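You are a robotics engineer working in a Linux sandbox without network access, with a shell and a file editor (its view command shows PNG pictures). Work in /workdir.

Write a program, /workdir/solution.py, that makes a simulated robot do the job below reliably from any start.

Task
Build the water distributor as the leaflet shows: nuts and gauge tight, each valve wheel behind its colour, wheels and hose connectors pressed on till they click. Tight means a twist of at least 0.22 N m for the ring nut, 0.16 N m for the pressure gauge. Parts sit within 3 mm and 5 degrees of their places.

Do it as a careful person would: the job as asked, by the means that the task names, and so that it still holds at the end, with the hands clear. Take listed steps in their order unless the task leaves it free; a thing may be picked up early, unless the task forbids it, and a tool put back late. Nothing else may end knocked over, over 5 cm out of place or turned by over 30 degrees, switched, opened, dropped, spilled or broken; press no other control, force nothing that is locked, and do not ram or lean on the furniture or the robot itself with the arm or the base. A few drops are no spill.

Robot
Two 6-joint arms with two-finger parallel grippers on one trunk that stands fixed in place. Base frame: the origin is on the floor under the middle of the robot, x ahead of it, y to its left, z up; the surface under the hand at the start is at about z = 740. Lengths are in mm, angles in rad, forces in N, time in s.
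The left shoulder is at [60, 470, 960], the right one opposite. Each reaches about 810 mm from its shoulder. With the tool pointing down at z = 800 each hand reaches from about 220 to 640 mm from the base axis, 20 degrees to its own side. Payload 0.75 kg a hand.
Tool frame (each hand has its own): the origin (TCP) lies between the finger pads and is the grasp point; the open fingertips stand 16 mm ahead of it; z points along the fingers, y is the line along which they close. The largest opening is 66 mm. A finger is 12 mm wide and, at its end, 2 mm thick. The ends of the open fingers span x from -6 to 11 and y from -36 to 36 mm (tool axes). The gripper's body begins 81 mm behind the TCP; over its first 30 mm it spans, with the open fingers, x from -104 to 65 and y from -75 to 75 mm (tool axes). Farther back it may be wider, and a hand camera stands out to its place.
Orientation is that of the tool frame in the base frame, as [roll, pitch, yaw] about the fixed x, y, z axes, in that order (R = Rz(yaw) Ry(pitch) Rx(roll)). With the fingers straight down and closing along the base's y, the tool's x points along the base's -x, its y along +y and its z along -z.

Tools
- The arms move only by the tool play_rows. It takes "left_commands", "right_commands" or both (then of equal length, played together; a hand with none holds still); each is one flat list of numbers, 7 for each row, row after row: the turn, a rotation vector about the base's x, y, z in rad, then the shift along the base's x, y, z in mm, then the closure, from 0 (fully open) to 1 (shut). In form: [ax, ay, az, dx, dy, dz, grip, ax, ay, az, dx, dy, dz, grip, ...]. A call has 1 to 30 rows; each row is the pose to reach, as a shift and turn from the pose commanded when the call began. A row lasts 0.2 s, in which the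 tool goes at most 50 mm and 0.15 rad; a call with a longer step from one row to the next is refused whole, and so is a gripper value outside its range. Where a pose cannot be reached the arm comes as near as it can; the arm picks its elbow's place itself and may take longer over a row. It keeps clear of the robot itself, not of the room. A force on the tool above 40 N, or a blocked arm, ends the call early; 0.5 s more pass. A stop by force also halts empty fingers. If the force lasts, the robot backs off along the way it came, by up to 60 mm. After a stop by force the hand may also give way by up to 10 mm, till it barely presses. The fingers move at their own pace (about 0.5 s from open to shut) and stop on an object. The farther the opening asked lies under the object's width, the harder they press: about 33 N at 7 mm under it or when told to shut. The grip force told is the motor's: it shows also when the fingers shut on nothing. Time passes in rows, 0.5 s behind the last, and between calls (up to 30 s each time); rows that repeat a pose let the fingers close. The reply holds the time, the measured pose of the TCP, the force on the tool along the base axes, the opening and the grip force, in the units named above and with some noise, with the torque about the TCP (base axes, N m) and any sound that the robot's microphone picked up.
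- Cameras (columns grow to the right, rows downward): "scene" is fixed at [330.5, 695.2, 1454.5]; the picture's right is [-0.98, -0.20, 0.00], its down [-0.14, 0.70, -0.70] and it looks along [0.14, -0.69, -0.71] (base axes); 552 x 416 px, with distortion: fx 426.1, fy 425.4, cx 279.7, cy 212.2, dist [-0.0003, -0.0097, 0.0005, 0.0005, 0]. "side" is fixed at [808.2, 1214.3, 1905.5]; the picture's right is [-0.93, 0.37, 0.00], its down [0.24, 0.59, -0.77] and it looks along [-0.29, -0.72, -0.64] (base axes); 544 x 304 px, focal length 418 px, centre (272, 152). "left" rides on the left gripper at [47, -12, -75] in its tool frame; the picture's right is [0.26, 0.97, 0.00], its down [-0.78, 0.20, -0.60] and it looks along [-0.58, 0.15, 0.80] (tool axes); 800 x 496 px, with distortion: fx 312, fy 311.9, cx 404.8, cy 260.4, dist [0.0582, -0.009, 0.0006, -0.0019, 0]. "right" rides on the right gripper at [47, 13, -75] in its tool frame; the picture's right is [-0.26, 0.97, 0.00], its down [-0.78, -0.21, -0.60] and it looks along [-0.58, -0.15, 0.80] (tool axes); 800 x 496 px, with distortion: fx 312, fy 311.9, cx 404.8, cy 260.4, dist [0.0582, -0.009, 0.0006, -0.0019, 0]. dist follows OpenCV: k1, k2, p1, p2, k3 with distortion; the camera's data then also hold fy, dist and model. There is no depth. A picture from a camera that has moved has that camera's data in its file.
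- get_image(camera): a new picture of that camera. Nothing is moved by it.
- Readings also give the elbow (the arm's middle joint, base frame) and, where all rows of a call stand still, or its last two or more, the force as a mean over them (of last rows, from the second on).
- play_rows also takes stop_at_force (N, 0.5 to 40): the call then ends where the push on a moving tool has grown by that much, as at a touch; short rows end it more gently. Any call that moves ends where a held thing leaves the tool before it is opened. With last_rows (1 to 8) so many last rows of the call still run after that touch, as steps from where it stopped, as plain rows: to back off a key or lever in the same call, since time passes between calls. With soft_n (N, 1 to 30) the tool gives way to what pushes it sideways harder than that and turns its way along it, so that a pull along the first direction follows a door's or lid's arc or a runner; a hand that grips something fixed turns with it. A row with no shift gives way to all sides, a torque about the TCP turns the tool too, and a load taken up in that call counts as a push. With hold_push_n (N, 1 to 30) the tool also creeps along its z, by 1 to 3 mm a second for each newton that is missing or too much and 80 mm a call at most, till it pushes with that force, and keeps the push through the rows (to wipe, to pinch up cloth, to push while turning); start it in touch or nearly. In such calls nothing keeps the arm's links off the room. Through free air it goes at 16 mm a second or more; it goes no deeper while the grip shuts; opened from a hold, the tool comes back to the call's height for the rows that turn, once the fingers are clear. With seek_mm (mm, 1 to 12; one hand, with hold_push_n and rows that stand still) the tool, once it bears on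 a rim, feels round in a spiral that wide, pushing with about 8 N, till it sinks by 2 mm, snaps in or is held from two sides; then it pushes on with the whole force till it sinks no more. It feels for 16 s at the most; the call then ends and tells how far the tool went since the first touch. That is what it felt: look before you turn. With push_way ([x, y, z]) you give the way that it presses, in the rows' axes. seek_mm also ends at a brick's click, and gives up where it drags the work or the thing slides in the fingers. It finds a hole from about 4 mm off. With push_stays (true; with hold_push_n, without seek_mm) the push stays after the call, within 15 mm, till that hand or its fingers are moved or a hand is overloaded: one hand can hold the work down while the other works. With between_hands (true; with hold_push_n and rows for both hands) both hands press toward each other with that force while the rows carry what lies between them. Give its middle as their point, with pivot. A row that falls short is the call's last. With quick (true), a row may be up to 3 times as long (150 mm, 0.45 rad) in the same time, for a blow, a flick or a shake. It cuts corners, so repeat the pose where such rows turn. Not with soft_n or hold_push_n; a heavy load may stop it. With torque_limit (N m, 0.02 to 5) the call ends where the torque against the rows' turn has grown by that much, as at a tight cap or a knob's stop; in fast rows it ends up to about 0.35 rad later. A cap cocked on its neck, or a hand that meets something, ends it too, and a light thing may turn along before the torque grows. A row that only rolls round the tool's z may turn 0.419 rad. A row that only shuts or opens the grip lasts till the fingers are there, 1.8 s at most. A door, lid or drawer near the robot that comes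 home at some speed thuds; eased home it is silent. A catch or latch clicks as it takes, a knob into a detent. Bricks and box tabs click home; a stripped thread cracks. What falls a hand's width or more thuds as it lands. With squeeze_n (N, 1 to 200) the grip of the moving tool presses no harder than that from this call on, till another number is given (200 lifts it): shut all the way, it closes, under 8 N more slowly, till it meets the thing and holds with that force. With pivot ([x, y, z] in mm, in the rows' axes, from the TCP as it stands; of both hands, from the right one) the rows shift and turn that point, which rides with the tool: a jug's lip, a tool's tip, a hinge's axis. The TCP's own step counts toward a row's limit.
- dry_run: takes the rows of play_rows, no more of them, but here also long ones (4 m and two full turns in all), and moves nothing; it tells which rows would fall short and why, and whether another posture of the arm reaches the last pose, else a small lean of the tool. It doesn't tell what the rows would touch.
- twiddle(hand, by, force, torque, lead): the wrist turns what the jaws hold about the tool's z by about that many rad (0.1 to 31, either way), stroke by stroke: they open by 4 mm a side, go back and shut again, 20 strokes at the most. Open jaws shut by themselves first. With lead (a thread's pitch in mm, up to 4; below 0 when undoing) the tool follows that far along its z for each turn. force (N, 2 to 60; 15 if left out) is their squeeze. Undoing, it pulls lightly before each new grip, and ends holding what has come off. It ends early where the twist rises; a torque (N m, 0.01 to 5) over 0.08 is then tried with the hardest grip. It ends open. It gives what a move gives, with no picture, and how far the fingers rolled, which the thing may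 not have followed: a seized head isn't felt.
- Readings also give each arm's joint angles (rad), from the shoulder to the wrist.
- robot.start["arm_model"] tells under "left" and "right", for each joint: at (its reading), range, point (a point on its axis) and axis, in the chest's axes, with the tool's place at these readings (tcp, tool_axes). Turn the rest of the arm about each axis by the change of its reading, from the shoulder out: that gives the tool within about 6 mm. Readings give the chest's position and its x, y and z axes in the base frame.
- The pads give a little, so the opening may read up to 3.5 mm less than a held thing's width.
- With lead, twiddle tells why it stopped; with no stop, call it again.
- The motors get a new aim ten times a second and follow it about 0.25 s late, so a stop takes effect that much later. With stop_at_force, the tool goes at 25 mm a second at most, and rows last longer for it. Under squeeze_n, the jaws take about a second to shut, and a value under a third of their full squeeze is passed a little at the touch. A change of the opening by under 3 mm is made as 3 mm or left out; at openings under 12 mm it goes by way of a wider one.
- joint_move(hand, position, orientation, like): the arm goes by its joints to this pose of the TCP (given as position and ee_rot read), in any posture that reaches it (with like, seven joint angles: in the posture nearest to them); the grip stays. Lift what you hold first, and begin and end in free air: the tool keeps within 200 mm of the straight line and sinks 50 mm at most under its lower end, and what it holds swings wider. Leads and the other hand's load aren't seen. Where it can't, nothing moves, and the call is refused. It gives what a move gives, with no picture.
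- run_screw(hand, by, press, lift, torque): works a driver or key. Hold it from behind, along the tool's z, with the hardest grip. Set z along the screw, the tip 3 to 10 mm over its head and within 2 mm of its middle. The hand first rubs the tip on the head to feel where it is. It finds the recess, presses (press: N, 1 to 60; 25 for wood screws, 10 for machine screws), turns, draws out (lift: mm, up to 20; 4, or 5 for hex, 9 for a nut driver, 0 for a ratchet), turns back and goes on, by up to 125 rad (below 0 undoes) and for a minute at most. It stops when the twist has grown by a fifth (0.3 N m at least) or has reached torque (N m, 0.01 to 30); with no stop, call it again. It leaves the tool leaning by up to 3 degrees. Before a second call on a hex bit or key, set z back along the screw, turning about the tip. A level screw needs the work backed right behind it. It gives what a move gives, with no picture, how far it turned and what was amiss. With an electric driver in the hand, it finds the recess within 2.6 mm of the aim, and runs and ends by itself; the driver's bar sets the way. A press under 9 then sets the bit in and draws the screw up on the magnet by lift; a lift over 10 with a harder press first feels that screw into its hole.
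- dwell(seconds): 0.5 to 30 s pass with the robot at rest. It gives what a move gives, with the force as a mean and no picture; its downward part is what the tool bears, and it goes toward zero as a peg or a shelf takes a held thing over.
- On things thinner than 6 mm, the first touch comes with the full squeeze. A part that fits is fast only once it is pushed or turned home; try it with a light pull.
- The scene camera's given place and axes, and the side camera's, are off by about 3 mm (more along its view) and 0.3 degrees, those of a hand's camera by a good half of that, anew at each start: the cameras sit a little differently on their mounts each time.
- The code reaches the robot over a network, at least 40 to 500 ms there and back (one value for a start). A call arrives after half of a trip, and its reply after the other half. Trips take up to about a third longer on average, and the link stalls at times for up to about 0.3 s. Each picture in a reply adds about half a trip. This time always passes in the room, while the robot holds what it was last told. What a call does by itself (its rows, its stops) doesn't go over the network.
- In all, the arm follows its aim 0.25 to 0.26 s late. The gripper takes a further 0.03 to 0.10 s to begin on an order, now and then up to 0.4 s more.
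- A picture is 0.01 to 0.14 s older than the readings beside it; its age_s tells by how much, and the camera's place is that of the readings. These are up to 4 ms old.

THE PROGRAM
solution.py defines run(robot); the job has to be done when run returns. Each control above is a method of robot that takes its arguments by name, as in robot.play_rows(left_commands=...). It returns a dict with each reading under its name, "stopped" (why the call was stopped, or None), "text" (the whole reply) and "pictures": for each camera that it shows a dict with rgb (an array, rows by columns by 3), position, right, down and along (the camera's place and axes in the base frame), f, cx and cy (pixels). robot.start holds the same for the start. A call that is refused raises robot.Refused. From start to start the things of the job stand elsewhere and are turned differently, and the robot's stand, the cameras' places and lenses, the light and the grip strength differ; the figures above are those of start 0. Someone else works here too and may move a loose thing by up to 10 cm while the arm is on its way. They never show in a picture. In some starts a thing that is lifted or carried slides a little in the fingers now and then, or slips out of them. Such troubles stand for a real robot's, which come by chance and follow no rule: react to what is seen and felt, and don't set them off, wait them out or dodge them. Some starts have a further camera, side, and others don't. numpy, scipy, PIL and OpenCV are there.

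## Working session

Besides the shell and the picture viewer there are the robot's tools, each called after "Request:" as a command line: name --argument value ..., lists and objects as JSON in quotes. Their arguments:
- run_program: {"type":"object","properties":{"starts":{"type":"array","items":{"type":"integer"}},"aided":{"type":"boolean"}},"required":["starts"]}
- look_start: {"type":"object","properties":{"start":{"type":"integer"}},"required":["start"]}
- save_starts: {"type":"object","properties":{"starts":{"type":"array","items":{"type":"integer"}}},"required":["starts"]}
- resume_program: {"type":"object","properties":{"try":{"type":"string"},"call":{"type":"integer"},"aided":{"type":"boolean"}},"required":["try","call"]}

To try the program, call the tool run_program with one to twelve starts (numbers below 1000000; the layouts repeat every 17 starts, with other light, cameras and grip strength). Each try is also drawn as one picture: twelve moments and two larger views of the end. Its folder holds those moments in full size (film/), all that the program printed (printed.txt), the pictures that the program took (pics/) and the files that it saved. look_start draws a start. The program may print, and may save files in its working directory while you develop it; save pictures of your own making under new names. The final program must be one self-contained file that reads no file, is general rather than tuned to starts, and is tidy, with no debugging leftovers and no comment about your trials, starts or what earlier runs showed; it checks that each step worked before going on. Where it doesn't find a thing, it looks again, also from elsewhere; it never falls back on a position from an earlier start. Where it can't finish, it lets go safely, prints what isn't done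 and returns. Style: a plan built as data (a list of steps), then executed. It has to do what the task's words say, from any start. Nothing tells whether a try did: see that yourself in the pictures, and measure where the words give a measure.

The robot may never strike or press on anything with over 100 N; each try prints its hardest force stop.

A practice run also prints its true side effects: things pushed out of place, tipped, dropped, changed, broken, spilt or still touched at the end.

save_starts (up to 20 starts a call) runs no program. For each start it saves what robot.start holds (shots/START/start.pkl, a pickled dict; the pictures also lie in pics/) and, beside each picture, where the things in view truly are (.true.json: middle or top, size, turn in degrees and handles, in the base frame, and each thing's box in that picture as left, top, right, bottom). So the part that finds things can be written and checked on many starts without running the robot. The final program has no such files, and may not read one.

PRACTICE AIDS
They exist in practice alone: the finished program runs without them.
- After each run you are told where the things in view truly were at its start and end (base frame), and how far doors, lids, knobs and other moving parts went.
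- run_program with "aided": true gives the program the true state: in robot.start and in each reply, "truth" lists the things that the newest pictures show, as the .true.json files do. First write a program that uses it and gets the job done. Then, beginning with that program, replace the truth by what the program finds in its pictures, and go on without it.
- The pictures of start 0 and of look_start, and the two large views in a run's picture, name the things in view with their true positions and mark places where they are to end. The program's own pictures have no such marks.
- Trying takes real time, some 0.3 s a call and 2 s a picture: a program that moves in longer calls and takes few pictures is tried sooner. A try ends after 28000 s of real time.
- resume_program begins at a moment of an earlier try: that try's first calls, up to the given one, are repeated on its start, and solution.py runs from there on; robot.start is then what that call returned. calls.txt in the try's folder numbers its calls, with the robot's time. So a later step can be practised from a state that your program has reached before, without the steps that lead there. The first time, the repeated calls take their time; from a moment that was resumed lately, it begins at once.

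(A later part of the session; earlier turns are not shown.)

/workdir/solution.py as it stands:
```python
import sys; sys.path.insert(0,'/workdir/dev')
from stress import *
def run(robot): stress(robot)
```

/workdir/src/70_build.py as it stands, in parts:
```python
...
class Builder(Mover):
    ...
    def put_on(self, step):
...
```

```bash
cd /workdir; cat > dev/why.sh <<'E'
#!/bin/bash
# why.sh RUN REGEX BEFORE [K]: compact lines before the K-th matching trouble
n=$(grep -n "^! put_on.*$2" /workdir/runs/$1*/out.txt | sed -n "${4:-1}p" | cut -d: -f1)
head -$n /workdir/runs/$1*/out.txt | grep -v -e '> measure' -e '< fetch' -e '^SNAP' -e '^  *! ' -e '> find_lip' -e '> evidence' | tail -$3 | sed -E 's/ +/ /g; s/\[ /[/g; s/ \]/]/g; s/\. / /g; s/\.\]/]/g; s/-0 /0 /g; s/ T \[[^ ]+ [^ ]+ ([^ ]+)\]//' | cut -c1-200
E
chmod +x dev/why.sh; dev/why.sh 050_start128 'not arrive' 8; dev/why.sh 050_start128 'not arrive' 6 2;  dev/why.sh 050_start128 'met some' 9; dev/why.sh 050_start128 'get down' 17;  dev/why.sh 050_start124 'get down' 17
```

```text
 summit follow_base [0 -0.2 0] m0.49 bg0.16
 < evidence 0.22
 seated 
> put_on insert 2
 > fetch (insert[322.6 177.7 755.7] t104 insert[335 130.7 755.6] t105 insert[545.1 140.4 755.8] t104) [383]
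 > pick insert[322.6 177.7 755.7] t104 <L [291 182 748] h172 l-36 s68 sw0 r-1 c1.9/1.9>
  902 L15 [343.9 160.2 814.5] h-178.7 l-42.5 F [2 -4 -4] w65.5 left hand out of reach, approached as far as the arm can: row 10 (row 10: the arm would meet the robot's body; short by 18.0 mm and 0.07 
! put_on the hand did not arrive (None)
 > fetch (insert[322.5 177.6 755.6] t105 insert[581.8 118 755.5] t105 insert[335.1 130.2 755.5] t105) [382]
 > pick insert[322.5 177.6 755.6] t105 <L [291 182 747] h173 l-36 s69 sw0 r-1 c1.9/1.9>
  1030 R12 [267.6 -420 950.7] h0.3 l0.2 F [4 2 1] w65.9 
  1037 L30 [339.5 261.7 846.7] h-144.6 l-32.1 F [1 0 2] w65.5 
  1038 L12 [308.8 202.7 814.1] h-175.5 l-36.3 F [0 0 2] w65.5 left hand out of reach, approached as far as the arm can: row 6 (row 6: the arm would meet the robot's body; short by 3.0 mm and 0.017 rad
! put_on the hand did not arrive (None)
 > fetch (insert[322.7 177.7 755.8] t104 insert[581.8 117.9 755.4] t105 insert[335 130.3 755.4] t105) [289]
 > pick insert[322.7 177.7 755.8] t104 <L [291 182 748] h173 l-36 s68 sw0 r-1 c4.3/4.3>
  1203 L0 [336.9 239.5 879.6] h-154.9 l-33.7 F [1 1 1] w65.5 
  1205 L11 [302.3 189.5 815.1] h178.4 l-36.5 F [0 -1 2] w65.5 left hand out of reach, approached as far as the arm can: row 8 (row 8: the arm would meet the robot's body; short by 12.0 mm and 0.052 ra
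  pic 144 left 
 summit pick [0.2 -0.5 -0.3] m0.44 bg0.16
  1207 L3 [300.8 189 813.4] h177.7 l-36.5 F [0 -2 1] w27.6 
  1209 L10 [301 189.1 815.1] h178.3 l-36.6 F [1 -1 3] w27.6 left hand out of reach, approached as far as the arm can: row 3 (row 3: the arm would meet the robot's body; short by 7.0 mm and 0.0 rad)
! put_on the hand met something on its way down
 > pick yellow wheel[592.2 266.4 757.7] t180 <L [592 266 747] h285 l52 s-128 sw0 r-1 c1.2/1.2>
  2466 L11 [592.7 266.7 787.3] h-75.1 l52.1 F [2 0 1] w65.9 
  pic 203 left 
 summit pick [0 0 0] m0.46 bg0.10
 summit pick [0 1.4 -2.5] m0.32 bg0.10
  2468 L3 [592.8 266.9 787.2] h-75.1 l52.0 F [1 1 0] w46.9 
  2471 L10 [593 266.3 750.4] h-74.8 l52.2 F [-5 1 4] w46.9 
  2473 L3 [594.2 265.8 750.7] h-75.0 l52.2 F [-3 0 4] w33.1 
  2475 L7 [593.3 266.9 801.1] h-75.1 l52.1 F [8 -1 -5] w33.1 
 > carry L [17850]
  2482 L30 [298.5 40.6 805.3] h-135.3 l-35.7 F [0 0 2] w33.1 
  pic 204 left 
 summit measure [0 -1 -0.8 0] m0.46 bg0.11
 pinch [4.77 0.04 10.28] slant -127.8 tilt 92.1 
 > set_down L [306 52 756.8] [3]
  2484 L10 [298.8 44.1 791.8] h-135.2 l-35.7 F [0 -2 2] w33.1 left hand out of reach, approached as far as the arm can: row 4 (row 4: the arm would meet the robot's body; short by 13.0 mm and 0.0 rad)
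! put_on the hand does not get down to the table
  3555 R30 [380.1 -266.8 814.6] h91.8 l-5.4 F [6 4 -3] w66.0 
  3560 R18 [309.5 -268.4 802.5] h135.0 l52.2 F [-1 0 2] w66.0 
  pic 448 right 
 summit pick [0 -0.7 0.1] m0.47 bg0.19
 summit pick [0 1.5 -2.3] m0.32 bg0.15
  3561 R3 [309.4 -268.4 802.3] h135.0 l52.2 F [-2 0 1] w44.9 
  3564 R10 [309.9 -266.8 766.1] h134.9 l52.1 F [-3 -2 3] w44.9 
  3565 R3 [310.3 -266.5 766.1] h134.8 l52.1 F [-2 -1 3] w29.9 
  3567 R7 [307.9 -267 829] h135.1 l52.2 F [2 1 -4] w29.9 
 > carry R [18845]
  3573 R24 [255.6 -87.4 804.6] h120.3 l-32.0 F [-1 -6 2] w29.9 
  pic 449 right 
 summit measure [-1 -0.2 -0.4 -0] m0.43 bg0.07
 pinch [2.05 -0.01 9.62] slant -128.9 tilt 96.9 TRUE [267.0, -107.0, 802.0] tilt 96 (off [0.2 -0.5 0.1])
 > set_down R [266 -104 756.1] [3]
  3576 R10 [263.1 -87.7 779.7] h119.1 l-31.5 F [2 0 2] w29.9 right hand out of reach, approached as far as the arm can: row 5 (row 5: the arm would meet the robot's body; short by 6.0 mm and 0.0 rad)
! put_on the hand does not get down to the table
```

```bash
cd /workdir && ls && wc -l src/*.py && cat dev/build.sh
```

```text
dev
mont.py
pics
runs
shots
solution.py
src
start0
tmp
    68 src/00_head.py
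   198 src/10_arm.py
   199 src/15_shapes.py
   221 src/20_view.py
   103 src/30_fit.py
   204 src/35_find.py
    92 src/40_room.py
   123 src/45_route.py
   188 src/50_bench.py
   224 src/60_hands.py
    93 src/65_drag.py
   257 src/70_build.py
    31 src/80_plan.py
  2001 total
#!/bin/bash
# concatenates src into a standalone file (default solution.py)
cd /workdir
python3 - "$@" <<'PY'
import glob,sys
out=sys.argv[1] if len(sys.argv)>1 else 'solution.py'
open(out,'w').write('\n\n\n'.join(open(f).read().strip('\n') for f in sorted(glob.glob('src/*.py')))+'\n')
PY
```

```bash
cd /workdir && cat src/00_head.py src/10_arm.py src/15_shapes.py
```

```text
"""Builds the water distributor with two soft six-joint arms and their hand cameras."""
import contextlib
import functools
import itertools
from dataclasses import dataclass, field

import cv2
import numpy as np
from scipy import ndimage, sparse
from scipy.spatial import ConvexHull
from scipy.spatial.transform import Rotation

X, Y, Z = np.eye(3)
DOWN = np.diag([-1.0, 1.0, -1.0])
TABLE = 740.0
rad = np.radians


class Trouble(Exception):
    """A step did not work out."""


def unit(v):
    v = np.asarray(v, float)
    return v / np.maximum(np.linalg.norm(v, axis=-1, keepdims=True), 1e-12)


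def norm(v):
    return float(np.linalg.norm(v))


def dot(a, b):
    return (a * b).sum(-1)


def turn(w):
    """Rotation matrix of a rotation vector."""
    return cv2.Rodrigues(np.asarray(w, float))[0]


def turn_of(R):
    """Rotation vector of a rotation matrix."""
    return Rotation.from_matrix(R).as_rotvec()


def align(a, b):
    """The least rotation that takes direction a to direction b."""
    a, b = unit(a), unit(b)
    axis = np.cross(a, b)
    if norm(axis) < 1e-9:
        return np.eye(3) if a @ b > 0 else turn(np.pi * unit(np.cross(a, Y if abs(a[1]) < 0.9 else X)))
    return turn(unit(axis) * np.arctan2(norm(axis), a @ b))


def angle(a, b):
    """Angle between two directions, in degrees."""
    return float(np.degrees(np.arccos(np.clip(unit(a) @ unit(b), -1, 1))))


def tool(heading, lean=0.0, cant=0.0):
    """Tool axes with the fingers down, leaning by `lean` degrees toward `heading` and by `cant` to its side. Takes arrays too."""
    heading, lean, cant = (rad(a)[..., None] for a in np.broadcast_arrays(heading, lean, cant))
    ahead = np.cos(heading) * X + np.sin(heading) * Y
    y = np.cos(cant) * np.cross(Z, ahead) + np.sin(cant) * Z
    z = np.sin(lean) * ahead + np.cos(lean) * np.cross(y, ahead)
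    return np.stack([np.cross(y, z), y, z], -1)


# ---------------------------------------------------------------- the arms

JOINTS = [0, 1, 3, 4, 5, 6]
OPENING = 66.0
STIFFNESS = np.array([95.0, 215.0, 270.0, 52.0, 70.0, 25.0])
SLACK = rad([0.25, 0.07, 0.31, 0.08, 0.08, 0.29])
SLACK_PER_SAG = np.array([0, 0.55, 0.27, 0.21, 0.16, 0])


class Arm:
    """One arm: kinematics, calibration, and moves that allow for the slack that friction gives each joint."""

    def __init__(self, robot, side, state):
        model = robot.start["arm_model"][side]
        points = np.array(model["point"])[JOINTS]
        at = np.array(model["at"])[JOINTS]
        self.robot, self.side, self.state = robot, side, state
        self.shoulder = points[1] + np.round(robot.start["chest position"])
        self.upper = norm(points[2] - points[1])
        self.fore = norm(points[4] - points[2])
        self.hand = norm(np.array(model["tcp"]) - points[4])
        elbow = points[2] - points[1]
        heading = at[0] * model["axis"][0][2]
        self.crook = np.arctan2(elbow @ [np.cos(heading), np.sin(heading), 0], elbow[2]) - at[1]
        self.signs = np.where([1, 0, 0, 1, 0, 1], np.sign(model["axis"][0][2]), 1.0)
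        self.limits = np.array(model["range"])[JOINTS]
        self.offsets = np.zeros(6)
        self.mount = np.zeros(6)
        self.stand = np.zeros(3), np.eye(3)
        self.tint = np.array([190.0, 180.0, 160.0])
        self.trim = np.zeros(6)
        self.aim, self.anchored = self.motors(), False
        self.closure = 0.0
        self.hold = None
        self.parked = False
        self.clicked = False
        self.mishaps = []

    def chain(self, q):
        """Tool place and axes, and each joint's point and axis, as the robot reckons them from the angles q."""
        q = q * self.signs
        out = np.array([np.cos(q[0]), np.sin(q[0]), 0.0])
        across = np.array([-out[1], out[0], 0.0])
        elbow = self.shoulder + self.upper * (np.sin(q[1] + self.crook) * out + np.cos(q[1] + self.crook) * Z)
        fore = np.sin(q[1] + q[2]) * out + np.cos(q[1] + q[2]) * Z
        wrist = elbow + self.fore * fore
        hinge = turn(fore * q[3]) @ across
        z = turn(hinge * q[4]) @ fore
        y = turn(z * q[5]) @ hinge
        R = np.stack([np.cross(y, z), y, z], 1)
        points = np.array([self.shoulder, self.shoulder, elbow, wrist, wrist, wrist])
        axes = np.array([Z, across, across, fore, hinge, z]) * self.signs[:, None]
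        return wrist + self.hand * z, R, points, axes

    def place(self, q):
        """Where the tool truly is at the motor angles q."""
        (p, R), (shift, tilt) = self.chain(q + self.offsets)[:2], self.stand
        return tilt @ p + shift, tilt @ R

    def wrist(self, p, R):
        """Where the wrist is at true poses, seen from the shoulder."""
        return (p - self.hand * R[..., 2] - self.stand[0]) @ self.stand[1] - self.shoulder

    def angles(self, p, R):
        """Motor angles for true poses; beyond reach, those of the stretched arm."""
        y, z = R[..., 1] @ self.stand[1], R[..., 2] @ self.stand[1]
        dx, dy, dz = np.moveaxis(self.wrist(p, R), -1, 0)
        heading, r = np.arctan2(dy, dx), np.hypot(dx, dy)
        span = np.clip(np.hypot(r, dz), 50, self.upper + self.fore - 0.01)
        a = np.arctan2(r, dz) - np.arccos((self.upper ** 2 + span ** 2 - self.fore ** 2) / (2 * self.upper * span))
        b = np.arctan2(r - self.upper * np.sin(a), dz - self.upper * np.cos(a))
        across = np.stack([-np.sin(heading), np.cos(heading), 0 * r], -1)
        fore = np.stack([np.sin(b) * np.cos(heading), np.sin(b) * np.sin(heading), np.cos(b)], -1)
        up = np.cross(fore, across)
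        twist = np.arctan2(dot(z, across), -dot(z, up))
        hinge = np.cos(twist)[..., None] * across + np.sin(twist)[..., None] * up
        roll = np.arctan2(dot(np.cross(hinge, y), z), dot(hinge, y))
        bend = np.arccos(np.clip(dot(z, fore), -1, 1))
        return np.stack([heading, a - self.crook, b - a + self.crook, twist, bend, roll], -1) * self.signs - self.offsets

    def strain(self, p, R):
        """0 for easy poses, rising to 1 at the edge of the reach, of a joint's range, or of the wrist's dead centre."""
        q, wrist = self.angles(p, R), self.wrist(p, R)
        stretch = np.linalg.norm(wrist, axis=-1)
        room = np.minimum(q - self.limits[:, 0], self.limits[:, 1] - q)
        spare = self.upper + self.fore - stretch
        return np.max([(65 - spare) / 58, (300 - stretch) / 70, (0.4 - room[..., [0, 3, 4, 5]].min(-1)) / 0.27, (0.2 - room[..., 1]) / 0.19,
                       (0.6 - q[..., 4]) / 0.36, (np.abs(q[..., 3]) - 1.5) / 0.6, (155 - wrist[..., 0]) / 60, 0 * spare], 0)

    def read(self, name):
        return np.array(self.state[f"{self.side}_{name}"], float)

    def motors(self):
        """Motor angles: the joint readings, refined by the steadier reading of the tool's pose."""
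        q = self.read("joint angles")[JOINTS]
        p, R, points, axes = self.chain(q)
        told = Rotation.from_euler("xyz", self.read("ee_rot")).as_matrix()
        J = np.vstack([np.cross(axes, p - points).T / 0.1, axes.T / 0.001, np.eye(6) / 0.001])
        e = np.r_[(self.read("position") - p) / 0.1, turn_of(told @ R.T) / 0.001, np.zeros(6)]
        return q + np.linalg.lstsq(J, e, rcond=None)[0]

    def pose(self):
        return self.place(self.motors())

    @property
    def width(self):
        return float(self.read("width"))

    def call(self, name, **arguments):
        reply = getattr(self.robot, name)(**arguments)
        self.state.update(reply)
        self.clicked |= any(line.startswith("heard") and ("snap" in line or "click" in line) for line in reply["text"].splitlines())
        if "commanded pose is now the measured one" in reply["text"]:
            self.aim = self.motors() + ("left the tool" in reply["text"]) * self.give(self.motors())[0]
        self.anchored &= not reply["stopped"] and "out of reach" not in reply["text"]
        return reply

    def anchor(self):
        """Rows count from the commanded pose, which no reading tells: set it outright, in free air, to one that keeps the arm here."""
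        aim, like = self.motors() + self.give(self.motors())[0], self.read("joint angles")
        like[JOINTS] = aim
        p, R = self.chain(aim)[:2]
        with contextlib.suppress(self.robot.Refused):
            if not self.call("joint_move", hand=self.side, position=p.tolist(), like=like.tolist(),
                             orientation=Rotation.from_matrix(R).as_euler("xyz").tolist())["stopped"]:
                self.aim, self.anchored = aim, True

    def give(self, q, force=(0, 0, 0)):
        """How far the soft joints yield to the arm's weight and a push of the tool, and how far friction lets them lag."""
        p, R, points, axes = self.chain(q)
        sag = np.zeros(6)
        for place, weight, joints in ((points[2], 1.5, 2), (points[3], 6.55, 3), (p - 11 * R[:, 0], 2.2, 6)):
            sag[:joints] += (weight * np.cross(axes, place - points)[:, 2] / 1000 / STIFFNESS)[:joints]
        push = np.cross(axes, p - points) @ force / 1000 / STIFFNESS
        return sag + push + self.trim, SLACK + SLACK_PER_SAG * np.abs(sag)

    def play(self, poses, force=(0, 0, 0), rest=1, **options):
        """Run through true poses. Each joint's aim allows for its sag, its friction and the wanted push."""
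        q, lead, last, aims = self.motors(), np.zeros(6), self.aim, []
        for p, R in poses:
            goal = self.angles(p, R)
            bend, slack = self.give(goal, force)
            moving = np.abs(goal - q) > rad([0.06, 0.08, 0.12, 0.05, 0.05, 0.3])
            lead = np.where(moving, np.sign(goal - q) * slack, lead)
            q = np.where(moving, goal, q)
            aim = np.clip(q + bend + lead, self.limits[:, 0] + 0.005, self.limits[:, 1] - 0.005)
            (p0, R0), (p1, R1) = self.chain(last)[:2], self.chain(aim)[:2]
            n = int(max(norm(p1 - p0) / 44, norm(turn_of(R1 @ R0.T)) / 0.135)) + 1
            n += n > 1 and int(np.abs(aim - last).max() / 0.2)
            aims += [last + (aim - last) * (k + 1) / n for k in range(n)]
            last = aim
        while aims:
            batch, aims = aims[:28], aims[28:]
            p0, R0 = self.chain(self.aim)[:2]
            rows = []
            for self.aim in batch + batch[-1:] * rest:
                p1, R1 = self.chain(self.aim)[:2]
                rows += [*turn_of(R1 @ R0.T), *(p1 - p0), self.closure]
            reply = self.call("play_rows", **{f"{self.side}_commands": [float(v) for v in rows]}, **options)
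            if reply["stopped"]:
                break
        return reply

    def learn(self, miss):
        """Allow from now on for a miss that the tool made hereabouts."""
        p, R = self.pose()
        self.trim = self.trim + self.angles(p - np.clip(miss, -4, 4), R) - self.angles(p, R)

    def arc(self, *stops):
        """Poses along the way that turns all joints evenly from here through these motor angles, easing in and out."""
        q, way = self.motors(), []
        for goal in stops:
            n = int(norm((goal - q) * [14, 14, 9, 9, 9, 9])) * 3 + 3
            way += [self.place(q + (goal - q) * (i + 1) / n) for i in range(n)]
            q = goal
        kept = [self.pose()]
        for i, (p, R) in enumerate(way):
            pace = min(1.0, 0.25 * min(len(kept), 1 + (len(way) - 1 - i) / 4))
            if max(norm(p - kept[-1][0]) / 30, norm(turn_of(R @ kept[-1][1].T)) / 0.095) > pace or i == len(way) - 1:
                kept.append((p, R))
        return kept[1:]

    def settle(self, p, R, within=1.8):
        """Aim again, till the fingertips rest over their place."""
        for _ in range(4):
            p1, R1 = self.pose()
            miss = p1 + 10 * R1[:, 2] - p - 10 * R[:, 2]
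            if norm(miss * [1, 1, 0.7]) < within:
                break
            self.learn(0.4 * miss)
            self.play([(p, R)])

    def fingers(self, width, **options):
        """Open or shut the fingers without moving the arm."""
        self.closure = float(np.clip(1 - width / OPENING, 0, 1))
        return self.call("play_rows", **{f"{self.side}_commands": [0, 0, 0, 0, 0, 0, self.closure] * 3}, **options)


# ---------------------------------------------------------------- shapes of things

TOP, BRASS, GREEN, BLACK, WHITE, RED, BLUE, YELLOW, STEEL, WOOD, OTHER, HIDDEN = range(12)
COLOURS = {"red": RED, "blue": BLUE, "yellow": YELLOW, "white": WHITE}


class Lathe:
    """A turned solid. Each row of the profile is a radius, a height and the stuff that leads up to it."""

    def __init__(self, profile, at=(0, 0, 0), axis=Z):
        self.profile = profile = np.array(profile, float)
        self.r, self.z, self.stuff = profile[:, 0], profile[:, 1], profile[1:, 2].astype(int)
        self.at, self.R = np.array(at, float), align(Z, axis)
        self.middle = self.at + self.R[:, 2] * (self.z.min() + self.z.max()) / 2
        self.size = np.hypot(self.r.max(), np.ptp(self.z) / 2)
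        self.flat = np.abs(np.diff(self.z)) < 1e-6
        self.slope = np.diff(self.r) / np.where(self.flat, 1e9, np.diff(self.z))

    def hit(self, origin, rays):
        o, d = (origin - self.at) @ self.R, (rays @ self.R)[:, None, :]
        r0, r1, z0, z1 = self.r[:-1], self.r[1:], self.z[:-1], self.z[1:]
        level = r0 + self.slope * (o[2] - z0)
        a = d[..., 0] ** 2 + d[..., 1] ** 2 - (self.slope * d[..., 2]) ** 2
        b = o[0] * d[..., 0] + o[1] * d[..., 1] - level * self.slope * d[..., 2]
        with np.errstate(all="ignore"):
            root = np.sqrt(b * b - a * (o[0] ** 2 + o[1] ** 2 - level ** 2))
            far = np.full(a.shape, np.inf)
            for t in ((-b + root) / a, (-b - root) / a):
                z = o[2] + t * d[..., 2]
                far = np.where(((z - z0) * (z - z1) <= 0) & (t > 0) & (t < far), t, far)
            t = (z0 - o[2]) / d[..., 2]
            r = np.hypot(o[0] + t * d[..., 0], o[1] + t * d[..., 1])
            far = np.where(self.flat, np.where(((r - r0) * (r - r1) <= 0) & (t > 0), t, np.inf), far)
        return far.min(1), self.stuff[far.argmin(1)]

    def edges(self, eye, gap):
        """Points and tangents of the rims and of the outline as seen from `eye`."""
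        eye = (eye - self.at) @ self.R
        points, tangents = [], []
        for r, z in zip(self.r, self.z):
            a = np.linspace(0, 2 * np.pi, int(2 * np.pi * r / gap), endpoint=False)
            points.append(np.c_[r * np.cos(a), r * np.sin(a), np.full_like(a, z)])
            tangents.append(np.c_[-np.sin(a), np.cos(a), 0 * a])
        for i in np.flatnonzero(~self.flat):
            share = (self.r[i] + self.slope[i] * (eye[2] - self.z[i])) / max(np.hypot(*eye[:2]), 1e-6)
            n = int(abs(self.z[i + 1] - self.z[i]) / gap)
            if abs(share) < 1 and n:
                for a in np.arctan2(eye[1], eye[0]) + np.array([1, -1]) * np.arccos(share):
                    ends = np.c_[self.r[i:i + 2] * np.cos(a), self.r[i:i + 2] * np.sin(a), self.z[i:i + 2]]
                    points.append(ends[0] + ((np.arange(n) + 0.5) / n)[:, None] * (ends[1] - ends[0]))
                    tangents.append(np.tile(unit(ends[1] - ends[0]), (n, 1)))
        return np.vstack(points) @ self.R.T + self.at, np.vstack(tangents) @ self.R.T

    def distance(self, points):
        """Roughly how far points are from the solid."""
        p = (points - self.at) @ self.R
        r, z = np.hypot(p[:, 0], p[:, 1])[:, None], p[:, 2:]
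        beside = r - np.maximum(self.r[:-1], self.r[1:])
        beyond = np.abs(z - (self.z[:-1] + self.z[1:]) / 2) - np.abs(np.diff(self.z)) / 2
        return (np.hypot(np.maximum(beside, 0), np.maximum(beyond, 0)) + np.minimum(np.maximum(beside, beyond), 0)).min(1)


class Block:
    """A box. One with rounded edges lends no edges to a fit."""

    def __init__(self, x, y, z, stuff, sharp=True):
        self.low, self.high = np.array([x, y, z], float).T
        self.stuff, self.sharp = stuff, sharp
        self.middle, self.size = (self.low + self.high) / 2, norm(self.high - self.low) / 2

    def hit(self, origin, rays):
        rays = np.where(np.abs(rays) < 1e-9, 1e-9, rays)
        a, b = (self.low - origin) / rays, (self.high - origin) / rays
        enter, leave = np.minimum(a, b).max(1), np.maximum(a, b).min(1)
        return np.where((enter <= leave) & (enter > 0), enter, np.inf), np.full(len(rays), self.stuff)

    def edges(self, eye, gap):
        points, tangents = [np.zeros((0, 3))], [np.zeros((0, 3))]
        span = self.high - self.low
        for k, corner in itertools.product(range(3), itertools.product((0, 1), repeat=3)):
            n = int(span[k] / gap / 2)
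            if self.sharp and n and corner[k] == 0 and (corner[2] or span[2] > 1):
                shares = (np.arange(n) + 0.5) / n
                points.append(self.low + span * corner + shares[:, None] * span * np.eye(3)[k])
                tangents.append(np.tile(np.eye(3)[k], (n, 1)))
        return np.vstack(points), np.vstack(tangents)

    def distance(self, points):
        out = np.abs(points - self.middle) - (self.high - self.low) / 2
        return np.linalg.norm(np.maximum(out, 0), axis=1) + np.minimum(out.max(1), 0)


def wheel_shape(stuff):
    return [Lathe([(0, 10, 0), (6.5, 10, stuff), (6.5, 0, stuff), (16, 0, stuff), (16.8, 1.2, stuff), (16.8, 13, stuff), (13.8, 17.4, stuff),
                   (0, 17.4, stuff)])]


SHAPES = {
    "insert": [Lathe([(0, 0, 0), (7, 0, WHITE), (8, 1.3, WHITE), (8, 8.4, WHITE), (8.2, 9.6, BLACK), (8, 14.9, WHITE), (11.8, 14.9, BRASS),
                      (11.8, 17.8, BRASS), (6.9, 17.8, BRASS), (6.9, 32, BRASS), (5.9, 32, BRASS), (5.9, 40.4, BRASS), (4.8, 42, BRASS),
                      (0, 42, BRASS)])],
    "nut": [Lathe([(7.8, 12, 0), (13.5, 12, BLACK), (13.5, 0, BLACK), (17.1, 0, BLACK), (17.85, 1.2, BLACK), (17.85, 13, BLACK),
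                   (16.5, 15, BLACK), (7.8, 15, BLACK), (7.8, 12, BLACK)])],
    "gauge": [Lathe([(0, 8, 0), (5.5, 8, BRASS), (5.5, 0, BRASS), (12.9, 0, BRASS), (12.9, 12.2, BRASS), (20.3, 12.2, BLACK), (21.1, 13, BLACK),
                     (21.1, 28.3, BLACK), (18.7, 30.2, BLACK), (0, 30.2, WHITE)])],
    "connector": [Lathe([(0, 20, 0), (8.5, 20, BLACK), (8.5, 0, BLACK), (11, 0, BLACK), (14.6, 0, GREEN), (15.8, 1.5, GREEN), (15.8, 24, GREEN),
                         (13.6, 26.2, GREEN), (13.9, 39.8, BLACK), (10.8, 45, BLACK), (6.5, 45, BLACK), (6.5, 30, BLACK), (0, 30, BLACK)])],
    "rack": [Block((-90, 90), (-20, 20), (0, 22), WOOD)],
    **{f"{name} wheel": wheel_shape(stuff) for name, stuff in COLOURS.items()},
}

OUTLETS = [-68.0, -2.0, 64.0, 130.0]
SOCKETS = [np.array([u, 34.2, 54.0]) for u in OUTLETS]
NIPPLES = [np.array([u, -20.7, 52.0]) for u in OUTLETS]
STUD = np.array([-134.0, 34.2, 46.0])


def distributor_shape(tags):
    solids = [Block((-172, 176.5), (-61.5, 61.5), (0, 8), STEEL), Block((-158, 160), (16.5, 52), (8, 39.5), GREEN, False),
              Block((-164.3, -97.7), (-44.7, -14.4), (8, 8.2), WHITE),
              Lathe([(11.6, 0, 0), (11.6, 5.7, BRASS), (14.1, 5.7, BRASS), (14.1, 21.2, BRASS), (0, 21.2, BRASS)], (-158, 34.2, 22.5), -X),
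              Lathe([(6, -7, 0), (6, -1, BRASS), (5.2, 0, BRASS), (0, 0, BRASS)], STUD)]
    for u, socket, nipple, tag in zip(OUTLETS, SOCKETS, NIPPLES, tags):
        solids += [Lathe([(13, -14.5, 0), (13, -1, BRASS), (12, 0, BRASS), (9.2, 0, BRASS), (9.2, -16, BRASS), (0, -16, BRASS)], socket),
                   Lathe([(13.6, -44, 0), (13.6, -23.5, GREEN), (12, -22, GREEN), (7.5, -22, GREEN), (7.5, -8, BRASS), (7.9, -6, BLACK),
                          (7.5, -2, BRASS), (6, 0, BRASS), (4.5, 0, BRASS), (0, 0, BLACK)], nipple),
                   Block((u - 9, u + 9), (-15, 18), (8, 26), GREEN, False), Block((u - 22, u + 22), (-58.6, -39.6), (8, 8.2), tag)]
    return solids


@dataclass(eq=False)
class Thing:
    """Something on the table: its solids, and the place and axes of its own frame."""
    kind: str
    p: np.ndarray
    R: np.ndarray
    solids: list = None
    seat: tuple = None
    done: bool = False
    notes: dict = field(default_factory=dict)

    def __post_init__(self):
        self.solids = self.solids or SHAPES[self.kind]

    def at(self, point):
        return self.p + self.R @ point

    @property
    def axis(self):
        return self.R[:, 2]

    @property
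    def middle(self):
        return self.at(self.solids[0].middle)

    @property
    def lowest(self):
        """Height of a turned part's lowest point."""
        return self.p[2] + (self.solids[0].z * self.axis[2] - self.solids[0].r * np.hypot(*self.axis[:2])).min()

    def distance(self, points):
        local = (points - self.p) @ self.R
        return np.min([solid.distance(local) for solid in self.solids], 0)


def cast(things, origin, rays):
    """For each ray: how far it goes, the stuff that it meets, and the index of that thing (-1: the table)."""
    far = np.where(rays[:, 2] < -0.02, (TABLE - origin[2]) / np.minimum(rays[:, 2], -0.02), 1e4)
    stuff, index = np.where(far < 1e4, TOP, OTHER), np.full(len(rays), -1)
    for i, thing in enumerate(things):
        o, d = (origin - thing.p) @ thing.R, rays @ thing.R
        for solid in thing.solids:
            to = solid.middle - o
            near = np.flatnonzero(to @ to - np.maximum(d @ to, 0) ** 2 < solid.size ** 2)
            if len(near):
                t, s = solid.hit(o, d[near])
                nearer = t < far[near]
                near = near[nearer]
                far[near], stuff[near], index[near] = t[nearer], s[nearer], i
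    return far, stuff, index


BLADE = np.array([[8, 0, 16], [-3, 0, 16], [8, 1.5, 16], [-3, 1.5, 16], [19, 4, -32], [19, 21, -32],
                  [-30, 8, -68], [-30, 27, -68], [33, 8, -68]], float)
KNUCKLE = np.array([[16.3 + 13 * np.cos(a), y, -53 + 13 * np.sin(a)] for a in rad([-90, -30, 0, 30, 60, 90, 150]) for y in (10, 24)])


def finger_hulls(width):
    """Corners of the convex pieces of both fingers, in the tool's frame."""
    return [(hull + [0, width / 2, 0]) * [1, side, 1] for hull in (BLADE, KNUCKLE) for side in (1, -1)]


def with_edges(corners, n):
    """The corners of a convex piece and points on all lines between them."""
    i, j = np.triu_indices(len(corners), 1)
    shares = np.linspace(0, 1, n)[:, None, None]
    return (corners[i] * shares + corners[j] * (1 - shares)).reshape(-1, 3)
```

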